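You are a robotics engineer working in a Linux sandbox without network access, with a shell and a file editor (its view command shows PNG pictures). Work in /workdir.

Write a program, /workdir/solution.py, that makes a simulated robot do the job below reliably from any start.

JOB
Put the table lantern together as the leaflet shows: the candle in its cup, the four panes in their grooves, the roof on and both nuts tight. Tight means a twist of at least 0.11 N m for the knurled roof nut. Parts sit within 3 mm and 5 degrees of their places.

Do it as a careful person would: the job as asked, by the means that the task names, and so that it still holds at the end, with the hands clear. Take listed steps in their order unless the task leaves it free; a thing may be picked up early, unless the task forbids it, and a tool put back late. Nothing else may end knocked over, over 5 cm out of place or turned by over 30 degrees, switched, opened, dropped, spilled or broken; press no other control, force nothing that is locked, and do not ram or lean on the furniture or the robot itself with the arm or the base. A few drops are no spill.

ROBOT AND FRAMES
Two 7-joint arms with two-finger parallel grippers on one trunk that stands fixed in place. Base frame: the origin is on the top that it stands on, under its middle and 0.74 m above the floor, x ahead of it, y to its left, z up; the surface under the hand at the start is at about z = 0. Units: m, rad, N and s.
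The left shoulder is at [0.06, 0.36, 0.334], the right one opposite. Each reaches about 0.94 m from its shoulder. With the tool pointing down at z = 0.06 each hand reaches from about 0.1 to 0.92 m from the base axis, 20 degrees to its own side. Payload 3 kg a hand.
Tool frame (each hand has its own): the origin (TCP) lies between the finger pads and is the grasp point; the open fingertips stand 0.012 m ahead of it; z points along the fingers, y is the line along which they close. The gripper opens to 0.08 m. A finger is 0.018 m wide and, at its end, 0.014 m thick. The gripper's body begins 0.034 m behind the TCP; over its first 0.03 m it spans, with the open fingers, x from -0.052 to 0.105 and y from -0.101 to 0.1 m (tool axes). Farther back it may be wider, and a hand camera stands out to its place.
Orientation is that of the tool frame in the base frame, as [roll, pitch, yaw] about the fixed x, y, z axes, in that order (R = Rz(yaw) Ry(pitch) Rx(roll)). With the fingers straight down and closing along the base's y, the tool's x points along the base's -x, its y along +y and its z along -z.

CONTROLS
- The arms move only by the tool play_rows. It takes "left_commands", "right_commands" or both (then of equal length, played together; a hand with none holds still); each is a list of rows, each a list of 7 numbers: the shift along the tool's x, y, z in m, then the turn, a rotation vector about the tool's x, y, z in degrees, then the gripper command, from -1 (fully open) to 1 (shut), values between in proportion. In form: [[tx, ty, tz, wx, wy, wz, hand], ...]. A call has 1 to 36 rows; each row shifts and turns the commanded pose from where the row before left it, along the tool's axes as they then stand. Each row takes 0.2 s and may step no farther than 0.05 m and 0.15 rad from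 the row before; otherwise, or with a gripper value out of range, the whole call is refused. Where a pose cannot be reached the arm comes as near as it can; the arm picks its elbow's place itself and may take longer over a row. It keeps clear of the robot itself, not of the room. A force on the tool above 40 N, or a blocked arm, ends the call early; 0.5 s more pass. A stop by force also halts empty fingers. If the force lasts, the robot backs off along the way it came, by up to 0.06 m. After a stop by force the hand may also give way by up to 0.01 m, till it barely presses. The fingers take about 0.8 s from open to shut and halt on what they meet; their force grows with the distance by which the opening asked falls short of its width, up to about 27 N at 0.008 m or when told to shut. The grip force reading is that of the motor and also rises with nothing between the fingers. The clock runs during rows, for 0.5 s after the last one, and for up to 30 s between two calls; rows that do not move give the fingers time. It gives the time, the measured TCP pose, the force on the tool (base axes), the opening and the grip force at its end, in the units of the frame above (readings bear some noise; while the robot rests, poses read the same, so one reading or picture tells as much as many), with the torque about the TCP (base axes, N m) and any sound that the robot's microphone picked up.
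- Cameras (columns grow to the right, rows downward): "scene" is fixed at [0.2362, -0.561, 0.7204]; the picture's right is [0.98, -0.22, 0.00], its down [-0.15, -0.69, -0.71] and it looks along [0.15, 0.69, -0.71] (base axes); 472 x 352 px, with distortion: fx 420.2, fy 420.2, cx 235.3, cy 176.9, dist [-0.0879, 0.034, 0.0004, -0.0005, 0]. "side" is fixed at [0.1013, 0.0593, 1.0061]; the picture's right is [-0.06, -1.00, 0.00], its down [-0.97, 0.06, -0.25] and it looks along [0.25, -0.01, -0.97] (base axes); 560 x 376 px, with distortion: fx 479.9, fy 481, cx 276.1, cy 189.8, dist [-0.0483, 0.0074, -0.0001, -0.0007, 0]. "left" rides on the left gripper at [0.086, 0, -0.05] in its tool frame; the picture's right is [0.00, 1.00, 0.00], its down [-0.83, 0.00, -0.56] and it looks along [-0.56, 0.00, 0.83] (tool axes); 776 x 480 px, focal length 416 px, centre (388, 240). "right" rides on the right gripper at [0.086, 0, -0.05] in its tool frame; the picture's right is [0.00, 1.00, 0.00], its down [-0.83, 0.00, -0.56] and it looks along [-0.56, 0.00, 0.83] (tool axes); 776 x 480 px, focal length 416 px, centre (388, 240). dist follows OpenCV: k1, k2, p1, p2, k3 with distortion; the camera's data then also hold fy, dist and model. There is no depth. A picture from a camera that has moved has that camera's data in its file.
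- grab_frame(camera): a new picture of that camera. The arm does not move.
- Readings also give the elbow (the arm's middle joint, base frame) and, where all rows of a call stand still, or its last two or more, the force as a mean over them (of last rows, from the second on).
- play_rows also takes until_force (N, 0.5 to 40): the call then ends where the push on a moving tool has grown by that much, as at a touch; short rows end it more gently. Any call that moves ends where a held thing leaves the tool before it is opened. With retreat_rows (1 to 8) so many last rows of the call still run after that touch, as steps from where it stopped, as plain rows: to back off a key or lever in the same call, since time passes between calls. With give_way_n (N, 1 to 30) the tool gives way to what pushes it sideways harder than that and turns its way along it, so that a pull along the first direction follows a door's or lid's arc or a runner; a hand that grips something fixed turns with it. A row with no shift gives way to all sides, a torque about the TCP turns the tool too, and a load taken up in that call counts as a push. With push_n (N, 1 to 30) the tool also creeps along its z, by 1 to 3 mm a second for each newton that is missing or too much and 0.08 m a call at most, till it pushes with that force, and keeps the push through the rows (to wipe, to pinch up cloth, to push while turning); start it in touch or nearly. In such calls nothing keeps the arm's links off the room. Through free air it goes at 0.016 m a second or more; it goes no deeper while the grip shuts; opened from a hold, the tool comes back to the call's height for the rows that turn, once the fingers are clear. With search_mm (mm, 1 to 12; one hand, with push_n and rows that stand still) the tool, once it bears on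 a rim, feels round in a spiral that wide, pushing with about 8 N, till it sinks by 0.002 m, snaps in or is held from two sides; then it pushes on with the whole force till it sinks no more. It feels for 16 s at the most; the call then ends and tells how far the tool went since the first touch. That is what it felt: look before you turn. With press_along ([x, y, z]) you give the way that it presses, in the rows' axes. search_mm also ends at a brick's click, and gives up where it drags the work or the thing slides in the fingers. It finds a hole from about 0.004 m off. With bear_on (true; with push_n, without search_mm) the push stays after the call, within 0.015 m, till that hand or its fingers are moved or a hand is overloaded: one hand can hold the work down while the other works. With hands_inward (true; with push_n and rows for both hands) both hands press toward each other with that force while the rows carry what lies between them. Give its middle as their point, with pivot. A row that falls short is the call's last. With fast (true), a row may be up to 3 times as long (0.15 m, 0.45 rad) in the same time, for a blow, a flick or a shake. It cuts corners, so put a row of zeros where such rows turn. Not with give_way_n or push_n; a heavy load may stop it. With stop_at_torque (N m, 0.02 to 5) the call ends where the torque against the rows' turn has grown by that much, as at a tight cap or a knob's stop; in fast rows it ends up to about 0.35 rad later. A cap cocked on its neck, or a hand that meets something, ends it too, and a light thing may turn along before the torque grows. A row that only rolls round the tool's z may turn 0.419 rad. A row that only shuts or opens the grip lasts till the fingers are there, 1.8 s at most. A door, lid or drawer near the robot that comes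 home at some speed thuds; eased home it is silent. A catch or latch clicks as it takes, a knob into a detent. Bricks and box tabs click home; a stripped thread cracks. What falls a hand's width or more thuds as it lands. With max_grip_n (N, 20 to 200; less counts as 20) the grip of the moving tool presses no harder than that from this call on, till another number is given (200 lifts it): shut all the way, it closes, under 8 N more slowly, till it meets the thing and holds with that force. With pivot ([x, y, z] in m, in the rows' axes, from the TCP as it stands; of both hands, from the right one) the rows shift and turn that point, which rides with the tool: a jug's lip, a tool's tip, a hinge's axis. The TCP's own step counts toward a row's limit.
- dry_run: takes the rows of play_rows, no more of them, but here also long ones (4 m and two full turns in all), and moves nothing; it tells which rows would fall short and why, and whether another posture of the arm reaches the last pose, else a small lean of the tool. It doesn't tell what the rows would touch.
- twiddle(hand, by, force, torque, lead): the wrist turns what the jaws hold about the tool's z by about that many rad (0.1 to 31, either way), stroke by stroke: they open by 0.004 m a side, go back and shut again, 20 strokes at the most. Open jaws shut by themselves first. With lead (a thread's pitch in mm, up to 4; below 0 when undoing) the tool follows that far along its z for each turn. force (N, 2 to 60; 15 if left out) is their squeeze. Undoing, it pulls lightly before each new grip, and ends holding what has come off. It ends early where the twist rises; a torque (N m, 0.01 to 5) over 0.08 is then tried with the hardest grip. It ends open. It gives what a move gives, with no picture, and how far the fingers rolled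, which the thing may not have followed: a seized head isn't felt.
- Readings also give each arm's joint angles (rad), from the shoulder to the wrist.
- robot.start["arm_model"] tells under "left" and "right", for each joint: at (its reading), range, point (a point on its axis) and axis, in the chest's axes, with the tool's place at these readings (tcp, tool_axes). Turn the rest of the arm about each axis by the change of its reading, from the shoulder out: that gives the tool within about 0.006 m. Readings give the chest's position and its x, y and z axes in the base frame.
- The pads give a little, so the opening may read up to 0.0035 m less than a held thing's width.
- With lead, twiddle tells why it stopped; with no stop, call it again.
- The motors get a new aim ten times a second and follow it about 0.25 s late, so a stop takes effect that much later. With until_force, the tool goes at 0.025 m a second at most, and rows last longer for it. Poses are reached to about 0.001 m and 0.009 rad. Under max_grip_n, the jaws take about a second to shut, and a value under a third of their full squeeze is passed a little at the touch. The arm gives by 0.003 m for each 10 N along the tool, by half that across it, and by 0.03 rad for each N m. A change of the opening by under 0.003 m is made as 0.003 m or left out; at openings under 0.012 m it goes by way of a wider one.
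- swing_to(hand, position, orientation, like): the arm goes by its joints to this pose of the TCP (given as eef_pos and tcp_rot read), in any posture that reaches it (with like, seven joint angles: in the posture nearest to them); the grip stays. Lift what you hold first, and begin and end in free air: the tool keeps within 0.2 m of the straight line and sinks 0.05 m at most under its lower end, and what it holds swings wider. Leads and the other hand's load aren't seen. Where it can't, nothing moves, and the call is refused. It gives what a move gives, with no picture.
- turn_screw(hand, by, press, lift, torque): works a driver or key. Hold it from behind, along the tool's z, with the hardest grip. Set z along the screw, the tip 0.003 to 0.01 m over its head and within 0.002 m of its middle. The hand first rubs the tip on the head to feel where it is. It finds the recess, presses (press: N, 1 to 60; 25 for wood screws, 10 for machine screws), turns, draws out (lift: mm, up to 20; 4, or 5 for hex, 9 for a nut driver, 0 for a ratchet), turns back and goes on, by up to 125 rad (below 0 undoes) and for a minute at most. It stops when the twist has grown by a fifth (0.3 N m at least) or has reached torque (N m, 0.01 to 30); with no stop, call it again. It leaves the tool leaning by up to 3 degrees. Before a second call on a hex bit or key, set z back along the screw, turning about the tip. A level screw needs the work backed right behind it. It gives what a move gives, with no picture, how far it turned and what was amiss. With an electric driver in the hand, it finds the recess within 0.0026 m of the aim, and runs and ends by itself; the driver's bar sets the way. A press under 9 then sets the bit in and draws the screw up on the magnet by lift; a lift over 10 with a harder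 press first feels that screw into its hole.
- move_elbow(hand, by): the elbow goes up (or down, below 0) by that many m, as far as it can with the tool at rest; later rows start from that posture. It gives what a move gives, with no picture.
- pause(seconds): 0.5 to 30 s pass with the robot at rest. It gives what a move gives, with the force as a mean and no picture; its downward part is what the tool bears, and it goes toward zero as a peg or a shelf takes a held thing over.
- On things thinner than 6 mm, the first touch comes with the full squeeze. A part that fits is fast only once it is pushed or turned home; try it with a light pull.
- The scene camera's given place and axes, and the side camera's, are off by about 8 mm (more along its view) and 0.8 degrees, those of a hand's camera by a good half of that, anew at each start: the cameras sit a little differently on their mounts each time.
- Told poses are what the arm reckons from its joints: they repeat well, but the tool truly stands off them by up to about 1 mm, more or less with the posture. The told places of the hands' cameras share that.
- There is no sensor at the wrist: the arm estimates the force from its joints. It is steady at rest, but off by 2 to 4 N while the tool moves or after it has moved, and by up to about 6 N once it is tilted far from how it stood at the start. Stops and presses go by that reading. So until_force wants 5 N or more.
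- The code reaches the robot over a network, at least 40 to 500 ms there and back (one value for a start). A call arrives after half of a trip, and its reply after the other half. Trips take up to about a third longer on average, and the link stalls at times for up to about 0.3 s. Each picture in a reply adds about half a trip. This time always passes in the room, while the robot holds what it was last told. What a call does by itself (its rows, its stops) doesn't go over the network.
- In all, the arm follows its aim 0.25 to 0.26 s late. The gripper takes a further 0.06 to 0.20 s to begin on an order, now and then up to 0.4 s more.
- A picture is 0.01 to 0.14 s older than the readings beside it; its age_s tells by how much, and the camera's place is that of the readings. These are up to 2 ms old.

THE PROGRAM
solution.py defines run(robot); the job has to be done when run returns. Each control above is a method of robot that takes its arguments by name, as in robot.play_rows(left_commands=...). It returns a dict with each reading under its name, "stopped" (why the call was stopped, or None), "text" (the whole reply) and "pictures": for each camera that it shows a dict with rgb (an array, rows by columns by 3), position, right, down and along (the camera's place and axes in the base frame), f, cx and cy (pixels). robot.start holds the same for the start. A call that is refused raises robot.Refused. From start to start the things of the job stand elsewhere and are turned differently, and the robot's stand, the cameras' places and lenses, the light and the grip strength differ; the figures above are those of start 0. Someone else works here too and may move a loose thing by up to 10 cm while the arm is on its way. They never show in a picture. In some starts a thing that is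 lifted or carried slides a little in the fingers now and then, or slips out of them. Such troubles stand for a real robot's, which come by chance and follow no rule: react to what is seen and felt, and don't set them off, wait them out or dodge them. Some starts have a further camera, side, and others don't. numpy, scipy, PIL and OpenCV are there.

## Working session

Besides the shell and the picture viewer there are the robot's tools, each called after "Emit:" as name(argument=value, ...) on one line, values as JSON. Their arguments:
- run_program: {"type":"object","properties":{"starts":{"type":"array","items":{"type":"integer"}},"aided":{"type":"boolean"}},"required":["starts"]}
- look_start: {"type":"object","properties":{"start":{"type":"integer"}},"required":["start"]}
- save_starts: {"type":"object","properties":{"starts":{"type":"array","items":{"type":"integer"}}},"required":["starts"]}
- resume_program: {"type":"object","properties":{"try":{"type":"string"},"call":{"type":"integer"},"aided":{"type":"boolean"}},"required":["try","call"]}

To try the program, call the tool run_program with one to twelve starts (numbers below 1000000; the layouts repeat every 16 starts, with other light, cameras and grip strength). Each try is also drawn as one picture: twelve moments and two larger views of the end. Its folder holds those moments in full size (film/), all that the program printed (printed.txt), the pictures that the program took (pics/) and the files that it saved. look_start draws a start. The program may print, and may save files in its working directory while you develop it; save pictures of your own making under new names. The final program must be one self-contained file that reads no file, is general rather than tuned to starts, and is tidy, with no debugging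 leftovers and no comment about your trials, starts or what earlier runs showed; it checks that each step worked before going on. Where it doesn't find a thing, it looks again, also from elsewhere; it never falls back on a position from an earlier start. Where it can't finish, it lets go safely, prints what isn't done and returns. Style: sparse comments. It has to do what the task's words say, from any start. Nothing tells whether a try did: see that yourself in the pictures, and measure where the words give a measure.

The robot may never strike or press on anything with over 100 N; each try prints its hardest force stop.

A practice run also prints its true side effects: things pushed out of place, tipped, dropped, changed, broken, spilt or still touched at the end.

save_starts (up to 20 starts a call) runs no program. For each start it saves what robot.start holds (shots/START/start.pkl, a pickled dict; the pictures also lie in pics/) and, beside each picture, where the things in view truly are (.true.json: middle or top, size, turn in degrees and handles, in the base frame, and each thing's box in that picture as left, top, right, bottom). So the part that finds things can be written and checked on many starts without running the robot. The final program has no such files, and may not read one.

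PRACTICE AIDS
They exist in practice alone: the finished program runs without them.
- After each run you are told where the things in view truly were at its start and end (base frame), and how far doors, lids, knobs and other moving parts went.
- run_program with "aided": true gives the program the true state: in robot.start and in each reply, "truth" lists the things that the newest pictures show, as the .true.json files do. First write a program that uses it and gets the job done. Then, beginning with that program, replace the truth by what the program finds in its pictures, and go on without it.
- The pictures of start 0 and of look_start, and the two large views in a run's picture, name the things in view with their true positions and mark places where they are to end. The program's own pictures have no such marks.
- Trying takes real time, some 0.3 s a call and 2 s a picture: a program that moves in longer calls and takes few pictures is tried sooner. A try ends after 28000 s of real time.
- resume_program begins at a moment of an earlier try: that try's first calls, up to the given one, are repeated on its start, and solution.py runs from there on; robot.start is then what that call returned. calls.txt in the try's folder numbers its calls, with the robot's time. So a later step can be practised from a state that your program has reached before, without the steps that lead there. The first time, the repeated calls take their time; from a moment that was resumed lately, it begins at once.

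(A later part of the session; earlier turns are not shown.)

```bash
cd /workdir && cat dev/p2_vision.py dev/p4_arm.py
```

```text
# ------------------------------------------------------------------ vision

class Shot:
    """A hand camera's picture, with the tool pose and the opening it was taken at."""

    def __init__(self, hand, picture, tool, opening, mounts, table=None):
        self.hand, self.tool, self.opening, self.mounts = hand, tool, opening, mounts
        self.f, self.centre = picture["f"], np.array([picture["cx"], picture["cy"]]) - 0.5
        rgb = np.asarray(picture["rgb"], np.float32)
        self.size = np.array(rgb.shape[1::-1])
        self.table = table_colour(rgb) if table is None else table
        self.rgb = cv2.GaussianBlur(rgb / self.table, (0, 0), 0.6)

    @property
    def camera(self):
        return self.tool @ self.mounts[self.hand]

    def project(self, P):
        C = apply(inv(self.camera), P)
        return self.f * C[..., :2] / np.maximum(C[..., 2:], 1e-3) + self.centre

    def rays(self, uv):
        d = np.concatenate([(uv - self.centre) / self.f, np.ones_like(uv[..., :1])], -1)
        return d @ self.camera[:3, :3].T

    def on_plane(self, uv, z):
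        d, eye = self.rays(np.asarray(uv, float)), self.camera[:3, 3]
        return eye + d * ((z - eye[2]) / d[..., 2:])

    def inside(self, uv, margin=0):
        return np.all((uv >= margin) & (uv <= self.size - 1 - margin), axis=-1)

    def sample(self, uv, image=None):
        grid = uv.reshape(-1, uv.shape[-2], 2).astype(np.float32)
        image = self.rgb if image is None else image
        out = cv2.remap(image, grid, None, cv2.INTER_LINEAR, borderMode=cv2.BORDER_REPLICATE)
        return out.reshape(uv.shape[:-1] + image.shape[2:])

    def hits(self, uv, bodies):
        """Depth and material of what each pixel shows, among the bodies and the fingers."""
        d = self.rays(uv)
        depth, stuff = np.full(len(d), np.inf), np.zeros(len(d), int)
        for shape, T in [*bodies, (finger_shape(self.opening), self.tool)]:
            t = shape.cast(apply(inv(T), self.camera[:3, 3]), d @ T[:3, :3])
            k, t = t.argmin(1), t.min(1)
            nearer = t < depth
            depth[nearer], stuff[nearer] = t[nearer], shape.stuff[k[nearer]]
        return depth, stuff


def table_colour(rgb):
    """Median colour of the light wood, by which pictures are balanced."""
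    px = rgb[::6, ::6].reshape(-1, 3) + 1
    r, g, b = px.T
    wood = (g > 45) & (g / r > 0.72) & (g / r < 1.03) & (b / g > 0.55) & (b / g < 0.93)
    return np.median(px[wood] if wood.sum() > 50 else px, axis=0)


def outline(shot, shape, T, others, step):
    """Points of the shape that the shot should show on a border between two materials."""
    eye = apply(inv(T), shot.camera[:3, 3])
    index, unit, along = shape.edges(eye, step * norm(eye - shape.centre.mean(0)) / shot.f)
    P = shape.centre[index] + shape.half[index] * unit
    W = apply(T, P)
    uv = shot.project(W)
    depth = apply(inv(shot.camera), W)[:, 2]
    tangent = shot.project(W + 1e-4 * along @ T[:3, :3].T) - uv
    keep = (shot.inside(uv, 5) & (depth > 0.02) & (norm(tangent) * depth > 0.1e-4 * shot.f)
            & (shape.stuff[index] != UNKNOWN))
    index, unit, P, uv, depth, tangent = (a[keep] for a in (index, unit, P, uv, depth, tangent))
    normal = tangent[:, ::-1] * (1, -1) / norm(tangent)[:, None]
    own = shape.stuff[index]
    bodies = [(shape, T), *others]
    (d0, s0), (d1, s1) = (shot.hits(uv + k * normal, bodies) for k in (-0.7, 0.7))
    flip = s1 == own
    normal[flip] *= -1
    d_in, s_in = np.where(flip, d1, d0), np.where(flip, s1, s0)
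    d_out, s_out = np.where(flip, d0, d1), np.where(flip, s0, s1)
    s_far = shot.hits(uv + 3.5 * normal, bodies)[1]
    keep = ((s_in == own) & (s_out != own) & (s_far == s_out) & (s_out != UNKNOWN)
            & (d_in > depth - 0.006) & (d_out > depth - 0.003))
    return dict(index=index[keep], unit=unit[keep], P=P[keep], uv=uv[keep],
                normal=normal[keep], own=own[keep], behind=s_out[keep])


def find_edges(shot, pts, reach):
    """Offset of the picture's edge from each outline point along its normal; NaN for none."""
    if not len(pts["uv"]):
        return np.zeros(0)
    s = np.arange(-reach - 2.5, reach + 2.6, 0.5)
    n = pts["normal"][:, None]
    line = pts["uv"][:, None] + s[:, None] * n
    side = n[..., ::-1] * (1, -1)
    rgb = sum(shot.sample(line + k * side) for k in (-1.2, 0, 1.2)) / 3
    value = np.einsum("nsc,nc->ns", rgb, TELLS[pts["own"]])
    drop = value[:, :-4] - value[:, 4:]
    s = s[2:-2]
    peak = (drop[:, 1:-1] >= drop[:, :-2]) & (drop[:, 1:-1] > drop[:, 2:])
    within = value[:, :-6] > LEVEL[pts["own"], None]
    score = np.where(peak & within, np.minimum(drop[:, 1:-1], 0.45), 0)
    k = (score * np.exp(-0.5 * (s[1:-1] / reach) ** 2)).argmax(1)
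    i = np.arange(len(k))
    a, b, c = drop[i, k], drop[i, k + 1], drop[i, k + 2]
    offset = s[k + 1] + 0.25 * (a - c) / np.minimum(a - 2 * b + c, -1e-6)
    return np.where(score[i, k] > CONTRAST[pts["own"]], offset, np.nan)


def slopes(shot, W, normal):
    """How an outline point's offset changes with a twist of the camera, in its own axes."""
    C = apply(inv(shot.camera), W)
    g = np.column_stack([normal, -(normal * C[:, :2]).sum(1) / C[:, 2]]) * shot.f / C[:, 2:]
    return np.hstack([g, np.cross(C, g)])


def adjoint(T):
    R, p = T[:3, :3], T[:3, 3]
    return np.block([[R, np.cross(p, R.T).T], [np.zeros((3, 3)), R]])


STANDING = (0.05, 0.05, 1e-5, 1e-5, 1e-5, 0.3)


def fit(shots, shape, T, freedom=STANDING, others=(), reach=8, mount=False):
    """Move the shape, within its freedom, onto the pictures' edges; with mount, the camera too.

    Returns the pose and the share of its outline that lies on an edge.
    """
    prior = np.r_[freedom, [0.005] * 3 + [0.012] * 3 if mount else [1e-7] * 6] ** -2
    moved, good, count = np.zeros(12), 0, 0
    for r in [reach, *np.geomspace(reach, 2, 5), 2]:
        H, g, good, count = np.diag(prior), -prior * moved, 0, 0
        for shot in shots:
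            pts = outline(shot, shape, T, others, 5)
            offset = find_edges(shot, pts, r)
            seen = ~np.isnan(offset)
            G = slopes(shot, apply(T, pts["P"][seen]), pts["normal"][seen])
            J = np.hstack([G @ adjoint(inv(shot.camera) @ T), -G])
            e = offset[seen]
            w = 1 / (1 + (e / (0.4 * r)) ** 2) ** 2 / (0.5 * r) ** 2
            H, g = H + J.T @ (J * w[:, None]), g + J.T @ (w * e)
            good, count = good + (np.abs(e) < 1.3).sum(), count + len(offset)
        step = np.linalg.solve(H, g)
        moved += step
        T = T @ twist(step[:6])
        if mount:
            shots[0].mounts[shots[0].hand] = shots[0].mounts[shots[0].hand] @ twist(step[6:])
    return T, good / max(count, 15)


def ramp(x, a, b):
    return np.clip((x - a) / (b - a), 0, 1)


def likeness(shot, stuff):
    """Per pixel, from 0 to 1: how much it looks like the material."""
    r, g, b = shot.rgb.transpose(2, 0, 1) + 0.02
    if stuff == BLACK:
        return ramp(r + g, 1.0, 0.7) * ramp(b / r, 0.55, 0.8)
    if stuff == WAX:
        return ramp(b / (r + g), 0.53, 0.58) * ramp(g, 0.6, 0.85)
    if stuff == BRASS:
        return ramp(b / r, 0.72, 0.56) * ramp(g / r, 0.55, 0.72) * ramp(r, 0.3, 0.5)
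    return ramp(g / r, 0.88, 0.76) * ramp(r, 0.3, 0.5) * ramp(b / r, 0.85, 0.7)


def unhidden(shot, others):
    """Quarter-size mask of the pixels that show neither the fingers nor the other bodies."""
    w, h = shot.size // 4
    pixels = np.stack(np.meshgrid(np.arange(w), np.arange(h)), -1).reshape(-1, 2) * 4 + 1.5
    hidden = np.isfinite(shot.hits(pixels, others)[0]).reshape(h, w)
    return (~ndimage.binary_dilation(hidden)).astype(np.float32)


def seen_as(shots, masks, stuff, P):
    """Likeness at points (rows by columns by 3), averaged over the shots that show them."""
    total, count = np.zeros(P.shape[:2], np.float32), np.zeros(P.shape[:2], np.float32)
    for shot, mask in zip(shots, masks):
        uv = shot.project(P)
        shown = shot.inside(uv) * shot.sample((uv - 1.5) / 4, mask)
        total += shown * shot.sample(uv, likeness(shot, stuff))
        count += shown
    return total / np.maximum(count, 0.5)


def disc(stuff, z, inner, outer):
    return [(stuff, z, 1, lambda u, v: np.hypot(u, v) < inner),
            (stuff, z, -1, lambda u, v: np.abs(np.hypot(u, v) - outer) < 0.004)]


def slab(stuff, z, a, b):
    return [(stuff, z, 1, lambda u, v: np.abs(np.maximum(abs(u) - a, abs(v) - b) + 0.012) < 0.009),
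            (stuff, z, -1, lambda u, v: np.abs(np.maximum(abs(u) - a, abs(v) - b) - 0.012) < 0.006)]


def posts(u, v):
    return (np.abs(abs(u) - 0.052) < 0.006) & (np.abs(abs(v) - 0.052) < 0.006)


def strip(z, weight, shift=0.0):
    return WAX, z, weight, lambda u, v: (abs(u) < 0.205) & (np.abs(v + 0.095 - 0.64 * z - shift) < 0.007)


@dataclass
class Kind:
    """A sort of thing: its shape, its look in level slices, the turn after which it repeats,
    and the height, width and jaw opening at which it is taken."""
    name: str
    shape: Shape
    slices: list
    period: float = 0.0
    height: float = 0.0
    width: float = 0.0
    opening: float = 0.0


KINDS = {k.name: k for k in (
    Kind("frame", FRAME, slab(BLACK, 0.015, 0.064, 0.064) + [(BLACK, 0.125, 0.5, posts)], np.pi / 2),
    Kind("roof", ROOF, slab(BLACK, 0.003, 0.066, 0.066), np.pi / 2, 0.047, 0.034, 0.056),
    Kind("rack", RACK, slab(WOOD, 0.022, 0.062, 0.078), np.pi),
    Kind("cup", CUP, disc(BRASS, 0.015, 0.02, 0.034), 0, 0.024, 0.044, 0.062),
    Kind("candle", CANDLE, disc(WAX, CANDLE_HEIGHT, 0.016, 0.026), 0, 0.06, 0.036, 0.056),
    Kind("pane", PANE, [], np.pi, PANE_HEIGHT - 0.012, 0.003, 0.024),
    Kind("nut", NUT, disc(BRASS, 0.009, 0.009, 0.02), 0, 0.0155, 0.0196, 0.036),
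    Kind("leaflet", LEAFLET, [strip(0.008, 0.6), strip(0.008, -0.8, -0.018), strip(0.07, 0.2),
                              strip(0.14, 0.2)], 2 * np.pi))}


def candidates(shots, kind, others, centre=(0.35, 0.0), radius=0.65, count=5):
    """Poses on the table where the slices fit best, with their scores."""
    cell = 0.006 if kind.name == "leaflet" else 0.003 if kind.period else 0.002
    half = 0.24 if kind.name == "leaflet" else 0.12 if kind.period else 0.04
    ticks = np.arange(-int((radius + half) / cell), int((radius + half) / cell) + 1) * cell
    X, Y = np.meshgrid(centre[0] + ticks, centre[1] + ticks)
    masks = [unhidden(shot, others) for shot in shots]
    maps = {key: seen_as(shots, masks, key[0], np.stack([X, Y, np.full_like(X, key[1])], -1))
            for key in {s[:2] for s in kind.slices}}
    x, y = np.meshgrid(*[np.arange(-int(half / cell), int(half / cell) + 1) * cell] * 2)
    best, turn = np.full(X.shape, -9.0), np.zeros(X.shape)
    for yaw in np.arange(0, kind.period + 1e-9, 3 * DEG):
        u, v = x * np.cos(yaw) + y * np.sin(yaw), y * np.cos(yaw) - x * np.sin(yaw)
        kernels = {key: np.zeros(x.shape, np.float32) for key in maps}
        for stuff, z, weight, region in kind.slices:
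            kernels[stuff, z] += weight * region(u, v) / region(u, v).sum()
        score = sum(cv2.filter2D(maps[key], -1, kernels[key]) for key in maps)
        turn[score > best] = yaw
        best = np.maximum(best, score)
    best[np.hypot(X - centre[0], Y - centre[1]) > radius] = -9
    peaks = np.argwhere((best == ndimage.maximum_filter(best, int(half / 2 / cell) * 2 + 1))
                        & (best > 0.25))
    peaks = sorted(map(tuple, peaks), key=lambda p: -best[p])[:count]
    return [(flat(X[p], Y[p], turn[p]), best[p]) for p in peaks]


# -------------------------------------------------------------------- arms

DOWN = np.diag([-1.0, 1.0, -1.0])


def down(x, y, z, yaw):
    """Tool pose with the fingers straight down and the camera looking along the heading yaw."""
    return pose((x, y, z), rot((0, 0, yaw)) @ DOWN)


def raised(T, dz):
    return pose((0, 0, dz)) @ T


class Setback(Exception):
    """A step didn't work."""


class Chain:
    """Kinematics of one arm, for many postures at once."""

    def __init__(self, model, chest):
        self.at, self.limits = np.array(model["at"]), np.array(model["range"])
        self.points = apply(chest, model["point"])
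        self.axes = np.array(model["axis"]) @ chest[:3, :3].T
        self.axes /= norm(self.axes)[:, None]
        self.tool = chest @ pose(model["tcp"], Rotation.from_matrix(
            np.array(model["tool_axes"]).T).as_matrix())
        self.shoulder = self.points[0]

    def forward(self, q):
        """Tool poses, and each joint's point and axis."""
        T = np.tile(np.eye(4), (len(q), 1, 1))
        points, axes = [], []
        for p, a, turn in zip(self.points, self.axes, (q - self.at).T):
            points.append(T[:, :3, :3] @ p + T[:, :3, 3])
            axes.append(T[:, :3, :3] @ a)
            R = rot(turn[:, None] * a)
            T[:, :3, 3] = points[-1] - (T[:, :3, :3] @ R) @ p
            T[:, :3, :3] = T[:, :3, :3] @ R
        return T @ self.tool, np.stack(points, 1), np.stack(axes, 1)

    def solve(self, targets):
        """Elbow-up postures for the tool poses, and how awkward they are (inf: out of reach)."""
        targets = np.array(targets).reshape(-1, 4, 4)
        goal = np.repeat(targets, 2, axis=0)
        d = goal[:, :3, 3] - self.shoulder
        q = np.tile([0, -0.1, 0, 2.2, 0, 0.9, 0], (len(goal), 1))
        q[:, 0] = np.arctan2(d[:, 1], d[:, 0]) * self.axes[0, 2]
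        q[:, 4] = np.tile([-0.25, 0.25], len(targets))
        T, _, axes = self.forward(q)
        x, want = T[:, :3, 0], goal[:, :3, 0]
        q[:, 6] = np.arctan2((np.cross(x, want) * axes[:, 6]).sum(1), (x * want).sum(1))
        low, high = self.limits.T
        ease = np.array([0, 0, 1.0, 0, 0.5, 0, 0])
        for i in range(60):
            q[:, 6] = wrap(q[:, 6] - self.limits[6].mean()) + self.limits[6].mean()
            T, points, axes = self.forward(q)
            error = np.hstack([goal[:, :3, 3] - T[:, :3, 3], 0.3 * Rotation.from_matrix(
                goal[:, :3, :3] @ T[:, :3, :3].transpose(0, 2, 1)).as_rotvec()])
            J = np.concatenate([np.cross(axes, T[:, None, :3, 3] - points), 0.3 * axes], 2)
            beyond = q - np.clip(q, low + 0.16, high - 0.16)
            soft = (ease + 200 * (beyond != 0) * (np.arange(7) < 6)) * (1e-4 if i < 50 else 0)
            pull = np.where(beyond != 0, beyond, q) * soft
            H = J @ J.transpose(0, 2, 1) + (soft + 3e-4)[:, :, None] * np.eye(7)
            step = np.linalg.solve(H, J @ error[..., None] - pull[..., None])[..., 0]
            q += step / np.maximum(1, np.abs(step).max(1) / 0.25)[:, None]
        margin = np.minimum(q - low, high - q).min(1)
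        cost = q ** 2 @ ease + 8 * np.maximum(0, 0.4 - margin) ** 2 + np.maximum(0, 1.4 - q[:, 3])
        cost[(norm(error) > 5e-4) | (margin < 0.06)] = np.inf
        best = cost.reshape(-1, 2).argmin(1) + 2 * np.arange(len(targets))
        return q[best], cost[best]


def camera_pose(picture):
    axes = np.column_stack([picture[k] for k in ("right", "down", "along")])
    return pose(picture["position"], Rotation.from_matrix(axes).as_matrix())


class Arms:
    """The robot's controls in terms of poses in the base frame."""

    def __init__(self, robot):
        self.robot, self.now = robot, robot.start
        chest = pose(self.now["chest position"], np.array(self.now["chest axes"]).T)
        self.chain = {h: Chain(self.now["arm_model"][h], chest) for h in HANDS}
        self.aim = {h: self.tool(h) for h in HANDS}
        self.grip = dict.fromkeys(HANDS, -1.0)
        self.told = {h: inv(self.tool(h)) @ camera_pose(self.now["pictures"][h]) for h in HANDS}
        self.mounts = {h: self.told[h].copy() for h in HANDS}

    def tool(self, hand):
        return pose(self.now[hand + "_eef_pos"],
                    Rotation.from_euler("xyz", self.now[hand + "_tcp_rot"]).as_matrix())

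    def joints(self, hand):
        return np.array(self.now[hand + "_joint angles"])

    def opening(self, hand):
        return self.now[hand + "_opening"]

    def force(self, hand):
        return np.array(self.now[hand + "_contact_force"])

    def call(self, control, **arguments):
        try:
            self.now = getattr(self.robot, control)(**arguments)
        except self.robot.Refused as refusal:
            raise Setback(f"{control} was refused: {refusal}") from None
        return self.now["stopped"]

    def rows(self, hand, goals, step, turn):
        rows, A = [], self.aim[hand]
        for B in goals:
            shift, spin = B[:3, 3] - A[:3, 3], rotvec(inv(A) @ B)
            n = int(max(norm(shift) / step, norm(spin) / turn)) + 1
            for i in range(n):
                local = shift @ A[:3, :3] @ rot(spin * i / n) / n
                rows.append([float(v) for v in (*local, *(spin / n / DEG), self.grip[hand])])
            A = B
        return rows

    def move(self, hand, *goals, step=0.03, turn=0.12, **options):
        """Straight lines through the goals; returns why it was stopped, if it was."""
        rows = self.rows(hand, goals, step, turn)
        for i in range(0, len(rows), 36):
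            stopped = self.call("play_rows", **{hand + "_commands": rows[i:i + 36]}, **options)
            if stopped:
                break
        distance, angle = gap(self.tool(hand), goals[-1])
        arrived = not stopped and distance < 0.004 and angle < 0.03
        self.aim[hand] = goals[-1] if arrived else self.tool(hand)
        return stopped or (None if arrived else "fell short")

    def go(self, hand, *goals, **options):
        stopped = self.move(hand, *goals, **options)
        if stopped:
            raise Setback(f"the {hand} arm stopped: {stopped}")

    def reaches(self, hand, *goals):
        rows = self.rows(hand, goals, 0.25, 1.0)
        return "fall short" not in self.robot.dry_run(**{hand + "_commands": rows})["text"]

    def swing(self, hand, goal, like=None):
        """Go by the joints; long ways in halves."""
        chain = self.chain[hand]
        if like is None:
            (like,), (cost,) = chain.solve(goal)
            if np.isinf(cost):
                raise Setback(f"a place is out of the {hand} arm's reach")
        half = (self.joints(hand) + like) / 2
        between, middle = chain.forward(half[None])[0][0], (self.aim[hand] + goal)[:3, 3] / 2
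        if norm(between[:3, 3] - middle) > 0.15:
            self.swing(hand, raised(between, max(0, middle[2] - between[2, 3])), half)
        stopped = self.call(
            "swing_to", hand=hand, position=goal[:3, 3].tolist(), like=like.tolist(),
            orientation=Rotation.from_matrix(goal[:3, :3]).as_euler("xyz").tolist())
        self.aim[hand] = self.tool(hand) if stopped else goal
        if stopped:
            raise Setback(f"the {hand} arm stopped: {stopped}")

    def jaws(self, hand, opening, **options):
        self.grip[hand] = float(np.clip(1 - opening / 0.04, -1, 1))
        row = [0.0] * 6 + [self.grip[hand]]
        self.call("play_rows", **{hand + "_commands": [row] * 2}, **options)
        return self.opening(hand)

    def look(self, hand):
        picture = self.robot.grab_frame(camera=hand)["pictures"][hand]
        tool = camera_pose(picture) @ inv(self.told[hand])
        return Shot(hand, picture, tool, self.opening(hand), self.mounts)

    def viewpoint(self, hand, target, yaw, pitch, distance):
        """Tool pose whose camera looks at the target, pitched down by that angle."""
        along = np.array([np.cos(yaw) * np.cos(pitch), np.sin(yaw) * np.cos(pitch), -np.sin(pitch)])
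        right = np.array([-np.sin(yaw), np.cos(yaw), 0])
        axes = np.column_stack([right, np.cross(along, right), along])
        return pose(target - distance * along, axes) @ inv(self.told[hand])
```

```bash
cd /workdir && cat dev/p5_plan.py dev/p6_job.py dev/p7_work.py dev/debug.py
```

```text
# ---------------------------------------------------------------- planning

@dataclass(eq=False)
class Thing:
    kind: Kind
    T: np.ndarray

    @property
    def body(self):
        return self.kind.shape, self.T


def clearance(tools, opening, bodies):
    """For each tool pose, how near the hand comes to the bodies on its way in along the fingers."""
    y = opening / 2
    boxes = [(0, 0, 0.031, 0.103, -0.034), (0.027, 0, 0.08, 0.02, -0.032), (0, 0, 0.039, 0.039, -0.1)]
    for s in (-1, 1):
        boxes += [(0, s * (y + 0.0075), 0.011, 0.0075, 0.012), (0, s * (y + 0.014), 0.014, 0.014, -0.01),
                  (s * 0.05, s * 0.05, 0.03, 0.03, -0.104)]
    points = np.vstack([apply(T, shape.points) for shape, T in bodies])
    nearest = []
    for tool in tools:
        P = apply(inv(tool), points)
        P = P[(norm(P[:, :2]) < 0.16) & (P[:, 2] < 0.05)]
        nearest.append(min(
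            norm(np.maximum(0, np.column_stack([np.abs(P[:, :2] - b[:2]) - b[2:4], P[:, 2] - b[4]])))
            .min(initial=0.04) for b in boxes))
    return np.array(nearest)


def grasps(thing, lean=0.0):
    """Tool poses that take the thing from above, leaning about the line that the jaws close on."""
    kind = thing.kind
    T = thing.T if kind.name == "pane" else flat(*thing.T[:2, 3], heading(thing.T))
    turns = np.arange(0, 360, 180 if kind.name == "pane" else 15) * DEG
    return [tipped(T @ down(0, 0, kind.height + 0.008 * abs(lean), turn), lean) for turn in turns]


def tipped(tool, angle):
    return tool @ pose(R=rot((0, angle, 0)))


def back(tool, distance):
    return tool @ pose((0, 0, -distance))


def overhead(tool):
    return back(tool, (tool[2, 3] - TRAVEL) / tool[2, 2])


# --------------------------------------------------------------------- job

SIDE = {"left": 1, "right": -1}
TRAVEL = 0.32


def studs_shown(shots, T):
    """How much brass the shots show at the places of the frame's studs."""
    P = apply(T, [[(s, s, STUD_TOP - 0.005) for s in (-STUD, STUD)]])
    return seen_as(shots, [unhidden(shot, ()) for shot in shots], BRASS, P).mean()


def holes_shown(shots, T):
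    """How much lighter than the plate around them the shots show the places of the roof's holes."""
    a = np.arange(12) * np.pi / 6
    rings = np.multiply.outer([0.0015, 0.0075], np.column_stack([np.cos(a), np.sin(a), 0 * a]))
    steps = []
    for shot, s in itertools.product(shots, (-STUD, STUD)):
        uv = shot.project(apply(T, rings + (s, s, ROOF_PLATE / 2)))
        if shot.inside(uv).all() and np.isinf(shot.hits(uv[1], ())[0]).all():
            hole, plate = np.median(shot.sample(uv)[..., 0], axis=1)
            steps.append(hole - plate)
    return np.mean(steps or [0])


def search(shots, kind, others, **area):
    """Things of the kind that the shots show, the surest first."""
    found = []
    for T, score in candidates(shots, kind, others, **area):
        share = 1
        if kind.name != "leaflet":
            T, share = fit(shots, kind.shape, T, others=others)
        dbg('     cand', kind.name, T[:3, 3] * 1000, round(heading(T) / DEG, 1), round(score, 2), round(share, 2))
        if share > 0.4:
            found.append((score * share, Thing(kind, T)))
    return [thing for _, thing in sorted(found, key=lambda f: -f[0])]


class Job:
    def __init__(self, robot):
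        self.arms = Arms(robot)
        self.things = []
        self.frame = None
        self.seated = {}
        self.busy = None

    def bodies(self, *without):
        return ROBOT + [thing.body for thing in self.things if thing not in without]

    def park(self, hand):
        self.arms.swing(hand, tipped(down(0.3, 0.38 * SIDE[hand], 1.0, 0), -60 * DEG))

    def use(self, hand):
        if self.busy not in (None, hand):
            self.park(self.busy)
        self.busy = hand

    def overview(self, hand):
        self.use(hand)
        shots = []
        for x, pitch, distance in ((0.2, 92, 0.55), (0.36, 82, 0.62)):
            target = np.array([x, 0.12 * SIDE[hand], 0])
            self.arms.swing(hand, self.arms.viewpoint(hand, target, 0, pitch * DEG, distance))
            shots.append(self.arms.look(hand))
        return shots

    def calibrate(self, hand, overview):
        """Find the camera's place on its mount by turning the hand over the frame."""
        arms = self.arms
        T = search(overview, KINDS["frame"], ROBOT, count=3)[0].T
        yaws = wrap(heading(T), np.pi / 2) - SIDE[hand] * np.array([0, 80, 160, 220]) * DEG
        arms.swing(hand, down(*T[:2, 3], TRAVEL, yaws[0]))
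        shots = []
        for yaw in yaws:
            arms.go(hand, down(*T[:2, 3], 0.22, yaw), turn=0.14)
            shots.append(arms.look(hand))
        arms.go(hand, overhead(arms.aim[hand]))
        T = fit(shots, FRAME, T, reach=24, mount=True)[0]
        T = max((T, T @ flat(0, 0, np.pi / 2)), key=lambda T: studs_shown(shots, T))
        T, share = fit(shots + overview, FRAME, T, reach=5, mount=True)
        dbg('calibrated', hand, T[:3, 3] * 1000, heading(T) / DEG, share, arms.mounts[hand][:3, 3] * 1000)
        self.frame = Thing(KINDS["frame"], T)

    def survey(self):
        for hand in HANDS:
            self.arms.go(hand, raised(self.arms.aim[hand], max(0.02, 0.4 - self.arms.aim[hand][2, 3])))
            self.park(hand)
        shots = []
        for hand in HANDS:
            shots += self.overview(hand)
            self.calibrate(hand, shots[-2:])
        self.things = [self.frame]
        for name in ("leaflet", "rack", "roof", "candle", "cup", "nut"):
            self.things += search(shots, KINDS[name], self.bodies())[:2 if name == "nut" else 1]
        for thing in self.things:
            dbg('found', thing.kind.name, thing.T[:3, 3] * 1000, round(heading(thing.T) / DEG, 1))


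    def seats(self, kind):
        """Poses in the frame that a part of this kind may still take."""
        quarters = np.arange(4) * np.pi / 2
        seats = {
            "cup": [flat(0, 0, a, FLOOR) for a in quarters],
            "candle": [flat(0, 0, a, FLOOR + CUP_FLOOR) for a in quarters],
            "pane": [flat(0, 0, a) @ flat(0, GROOVE, b, FLOOR) for a in quarters for b in quarters[::2]],
            "roof": [flat(0, 0, a, POST_TOP) for a in quarters[::2]],
            "nut": [flat(0, 0, a) @ flat(-STUD, -STUD, np.pi / 4, POST_TOP + ROOF_PLATE)
                    for a in quarters[::2]]}[kind.name]
        return [S for S in seats if all(part.kind is not kind or gap(S, taken)[0] > 0.01
                                        for part, taken in self.seated.items())]

    def effort(self, hand, tools, opening, bodies):
        """How awkward it is to bring the hand to each of the poses (inf: it can't be done)."""
        room = clearance(tools, opening, bodies)
        cost = self.arms.chain[hand].solve([*tools, *map(overhead, tools)])[1].reshape(2, -1).sum(0)
        return np.where(room > 0.002, cost + 3 * (1 - room / 0.04) ** 3, np.inf)

    def grip_on(self, thing, grasp):
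        """The thing's pose in the tool frame; round things face the way that the tool does."""
        T = thing.T
        if not thing.kind.period:
            T = flat(*T[:2, 3], np.arctan2(-grasp[0, 1], grasp[1, 1]), T[2, 3])
        return inv(grasp) @ T

    def plan(self, thing):
        kind, plans = thing.kind, []
        tools = grasps(thing)
        around = self.bodies(thing, *(t for t in self.things if kind.name == "pane" and t.kind.name == "rack"))
        seats = self.seats(kind)
        for hand in HANDS:
            taking = self.effort(hand, tools, kind.opening, around)
            pairs = list(itertools.product(np.flatnonzero(np.isfinite(taking)), seats))
            if pairs:
                ends = [self.frame.T @ S @ inv(self.grip_on(thing, tools[i])) for i, S in pairs]
                placing = self.effort(hand, ends, kind.width + 0.008, self.bodies(thing))
                plans += [(taking[i] + c + 0.3 * (hand != self.busy), hand, tools[i], S)
                          for (i, S), c in zip(pairs, placing) if np.isfinite(c)]
        plans.sort(key=lambda p: p[0])
        dbg('plan', kind.name, len(plans), [(round(p[0], 2), p[1], round(heading(p[2] @ pose(R=DOWN)) / DEG), round(heading(p[3]) / DEG)) for p in plans[:3]])
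        return plans[0][1:]

    def refit(self, thing, shots, extra=(), **options):
        T, share = fit(shots, thing.kind.shape, thing.T, others=self.bodies(thing) + list(extra), **options)
        dbg('refit', thing.kind.name, T[:3, 3] * 1000, round(heading(T) / DEG, 2), 'moved', (T[:3, 3] - thing.T[:3, 3]) * 1000, round(share, 2))
        thing.T = T
        return share

    def hover(self, hand, tool):
        """Go high over the tool pose, with the camera tipped toward it where the arm allows."""
        poses = [tipped(overhead(tool), angle * DEG) for angle in (12, 0)]
        cost = self.arms.chain[hand].solve(poses)[1]
        self.arms.swing(hand, poses[int(cost[0] > cost[1] + 0.7)])

    def pick(self, thing):
        arms, kind = self.arms, thing.kind
        hand, grasp, seat = self.plan(thing)
        self.use(hand)
        self.hover(hand, grasp)
        arms.jaws(hand, kind.opening)
        base = thing if kind.name != "pane" else next(t for t in self.things if t.kind.name == "rack")
        local = inv(base.T) @ thing.T
        hold = inv(base.T) @ grasp
        shots = [arms.look(hand)]
        self.refit(base, shots, reach=12)
        arms.go(hand, overhead(base.T @ hold), back(base.T @ hold, 0.05))
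        shots.append(arms.look(hand))
        self.refit(base, shots)
        thing.T = base.T @ local
        grasp = base.T @ hold
        arms.go(hand, back(grasp, 0.04))
        arms.go(hand, grasp, step=0.005, until_force=10)
        arms.look(hand)
        arms.jaws(hand, 0)
        arms.look(hand)
        if thing in self.things:
            self.things.remove(thing)
        held = self.grip_on(thing, grasp)
        arms.go(hand, back(grasp, 0.03), step=0.01)
        arms.go(hand, overhead(grasp))
        arms.look(hand)
        return hand, held, seat

    def place(self, thing, hand, held, seat, entry):
        arms, kind = self.arms, thing.kind
        goal = lambda: self.frame.T @ seat @ inv(held)
        arms.swing(hand, overhead(goal()))
        shots = [arms.look(hand)]
        self.refit(self.frame, shots, [(kind.shape, shots[-1].tool @ held)])
        arms.go(hand, back(goal(), entry + 0.008))
        shots = [arms.look(hand)]
        self.refit(self.frame, shots, [(kind.shape, shots[-1].tool @ held)], freedom=(0.002, 0.002, 1e-5, 1e-5, 1e-5, 0.01))
        arms.go(hand, back(goal(), entry + 0.004))
        dbg('aim', goal()[:3, 3] * 1000)
        stopped = arms.move(hand, back(goal(), entry - 0.004), step=0.0015, until_force=8)
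        if not stopped:
            stopped = arms.move(hand, back(goal(), -0.002), step=0.004, until_force=8)
        dbg('short by', (inv(goal()) @ arms.tool(hand))[:3, 3] * 1000, stopped)
        arms.look(hand)

    def release(self, thing, hand, seat):
        arms = self.arms
        arms.jaws(hand, thing.kind.width + 0.012)
        arms.go(hand, back(arms.aim[hand], 0.03), step=0.01)
        arms.go(hand, overhead(arms.aim[hand]))
        thing.T = self.frame.T @ seat
        self.things.append(thing)
        self.seated[thing] = seat
        arms.look(hand)



# ---- DEV ONLY ----
import pickle
np.set_printoptions(precision=2, suppress=True, linewidth=200)
LOG = []
_dbg = []
def dbg(*a):
    _dbg.append(' '.join(str(x) for x in a))
_look, _call, _init = Arms.look, Arms.call, Arms.__init__
class _Spy:
    def __init__(s, robot): s._r = robot; s.n = 0; s.pic = None
    def __getattr__(s, k):
        v = getattr(s._r, k)
        if k in ('start', 'Refused'): return v
        def f(**a):
            s.n += 1
            r = v(**a)
            if k == 'grab_frame': s.pic = r
            return r
        return f
def _i(self, robot):
    _init(self, _Spy(robot))
def _l(self, hand, *a, **k):
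    sh = _look(self, hand, *a, **k); r = self.robot.pic; p = r['pictures'][hand]
    import inspect
    tag = '/'.join(f.function for f in inspect.stack()[1:4][::-1])
    LOG.append(dict(hand=hand, pic={k: v for k, v in p.items() if k != 'rgb'}, jpg=cv2.imencode('.png', np.asarray(p['rgb']))[1] if KEEP_RGB else None, tool=sh.tool.copy(), opening=sh.opening, truth=r.get('truth'), tag=tag, call=self.robot.n, time=self.now['time'], mounts={h: m.copy() for h, m in self.mounts.items()}, told=self.told))
    sh.number = len(LOG) - 1
    dbg(f'   pic {sh.number} call {self.robot.n} {hand} {tag}')
    return sh
def _c(self, control, **a):
    st = _call(self, control, **a)
    h = a.get('hand') or ('left' if 'left_commands' in a else 'right')
    T = self.tool(h)
    opts = {k: v for k, v in a.items() if not k.endswith('commands') and k not in ('hand', 'position', 'orientation', 'like')}
    dbg(f'   [{self.robot.n} {self.now["time"]}] {control} {h} {opts or ""} p', T[:3, 3] * 1000, 'r', rotvec(T[:3, :3] @ DOWN) / DEG, 'F', self.force(h), 'M', self.now[h + '_torque'], 'open', self.opening(h), self.now[h + '_gripper_force'], 'q', self.joints(h), st or '')
    extra = [l for l in self.now['text'].split('\n') if not l.startswith(('time', 'left_', 'right_', 'chest', 'left joints', 'right joints'))]
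    if extra: dbg('      >>', extra)
    return st
KEEP_RGB = True
Arms.__init__, Arms.look, Arms.call = _i, _l, _c
def save_log():
    pickle.dump(LOG, open('log.pkl', 'wb'))
    open('debug.txt', 'w').write('\n'.join(_dbg) + '\n')
import base64
def snap(J, name, **extra):
    A = J.arms
    st = dict(mounts=A.mounts, told=A.told, aim=A.aim, grip=A.grip, busy=J.busy, call=A.robot.n, chain={h: vars(A.chain[h]) for h in HANDS},
              things=[(t.kind.name, t.T, J.seated.get(t)) for t in J.things], extra=extra)
    open(f'state_{name}.txt', 'w').write(base64.b64encode(pickle.dumps(st)).decode())
    dbg('SNAP', name, 'call', A.robot.n)
def restore(robot, text):
    st = pickle.loads(base64.b64decode(text))
    def init(self, robot):
        self.robot, self.now = _Spy(robot), robot.start
        self.robot.n = st['call']
        self.chain = {h: Chain.__new__(Chain) for h in HANDS}
        for h in HANDS: vars(self.chain[h]).update(st['chain'][h])
        self.mounts, self.told, self.aim, self.grip = st['mounts'], st['told'], st['aim'], st['grip']
    Arms.__init__ = init
    J = Job(robot); J.busy = st['busy']
    for n, T, S in st['things']:
        t = Thing(KINDS[n], T); J.things.append(t)
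        if S is not None: J.seated[t] = S
        if n == 'frame': J.frame = t
    return J, st['extra']
```

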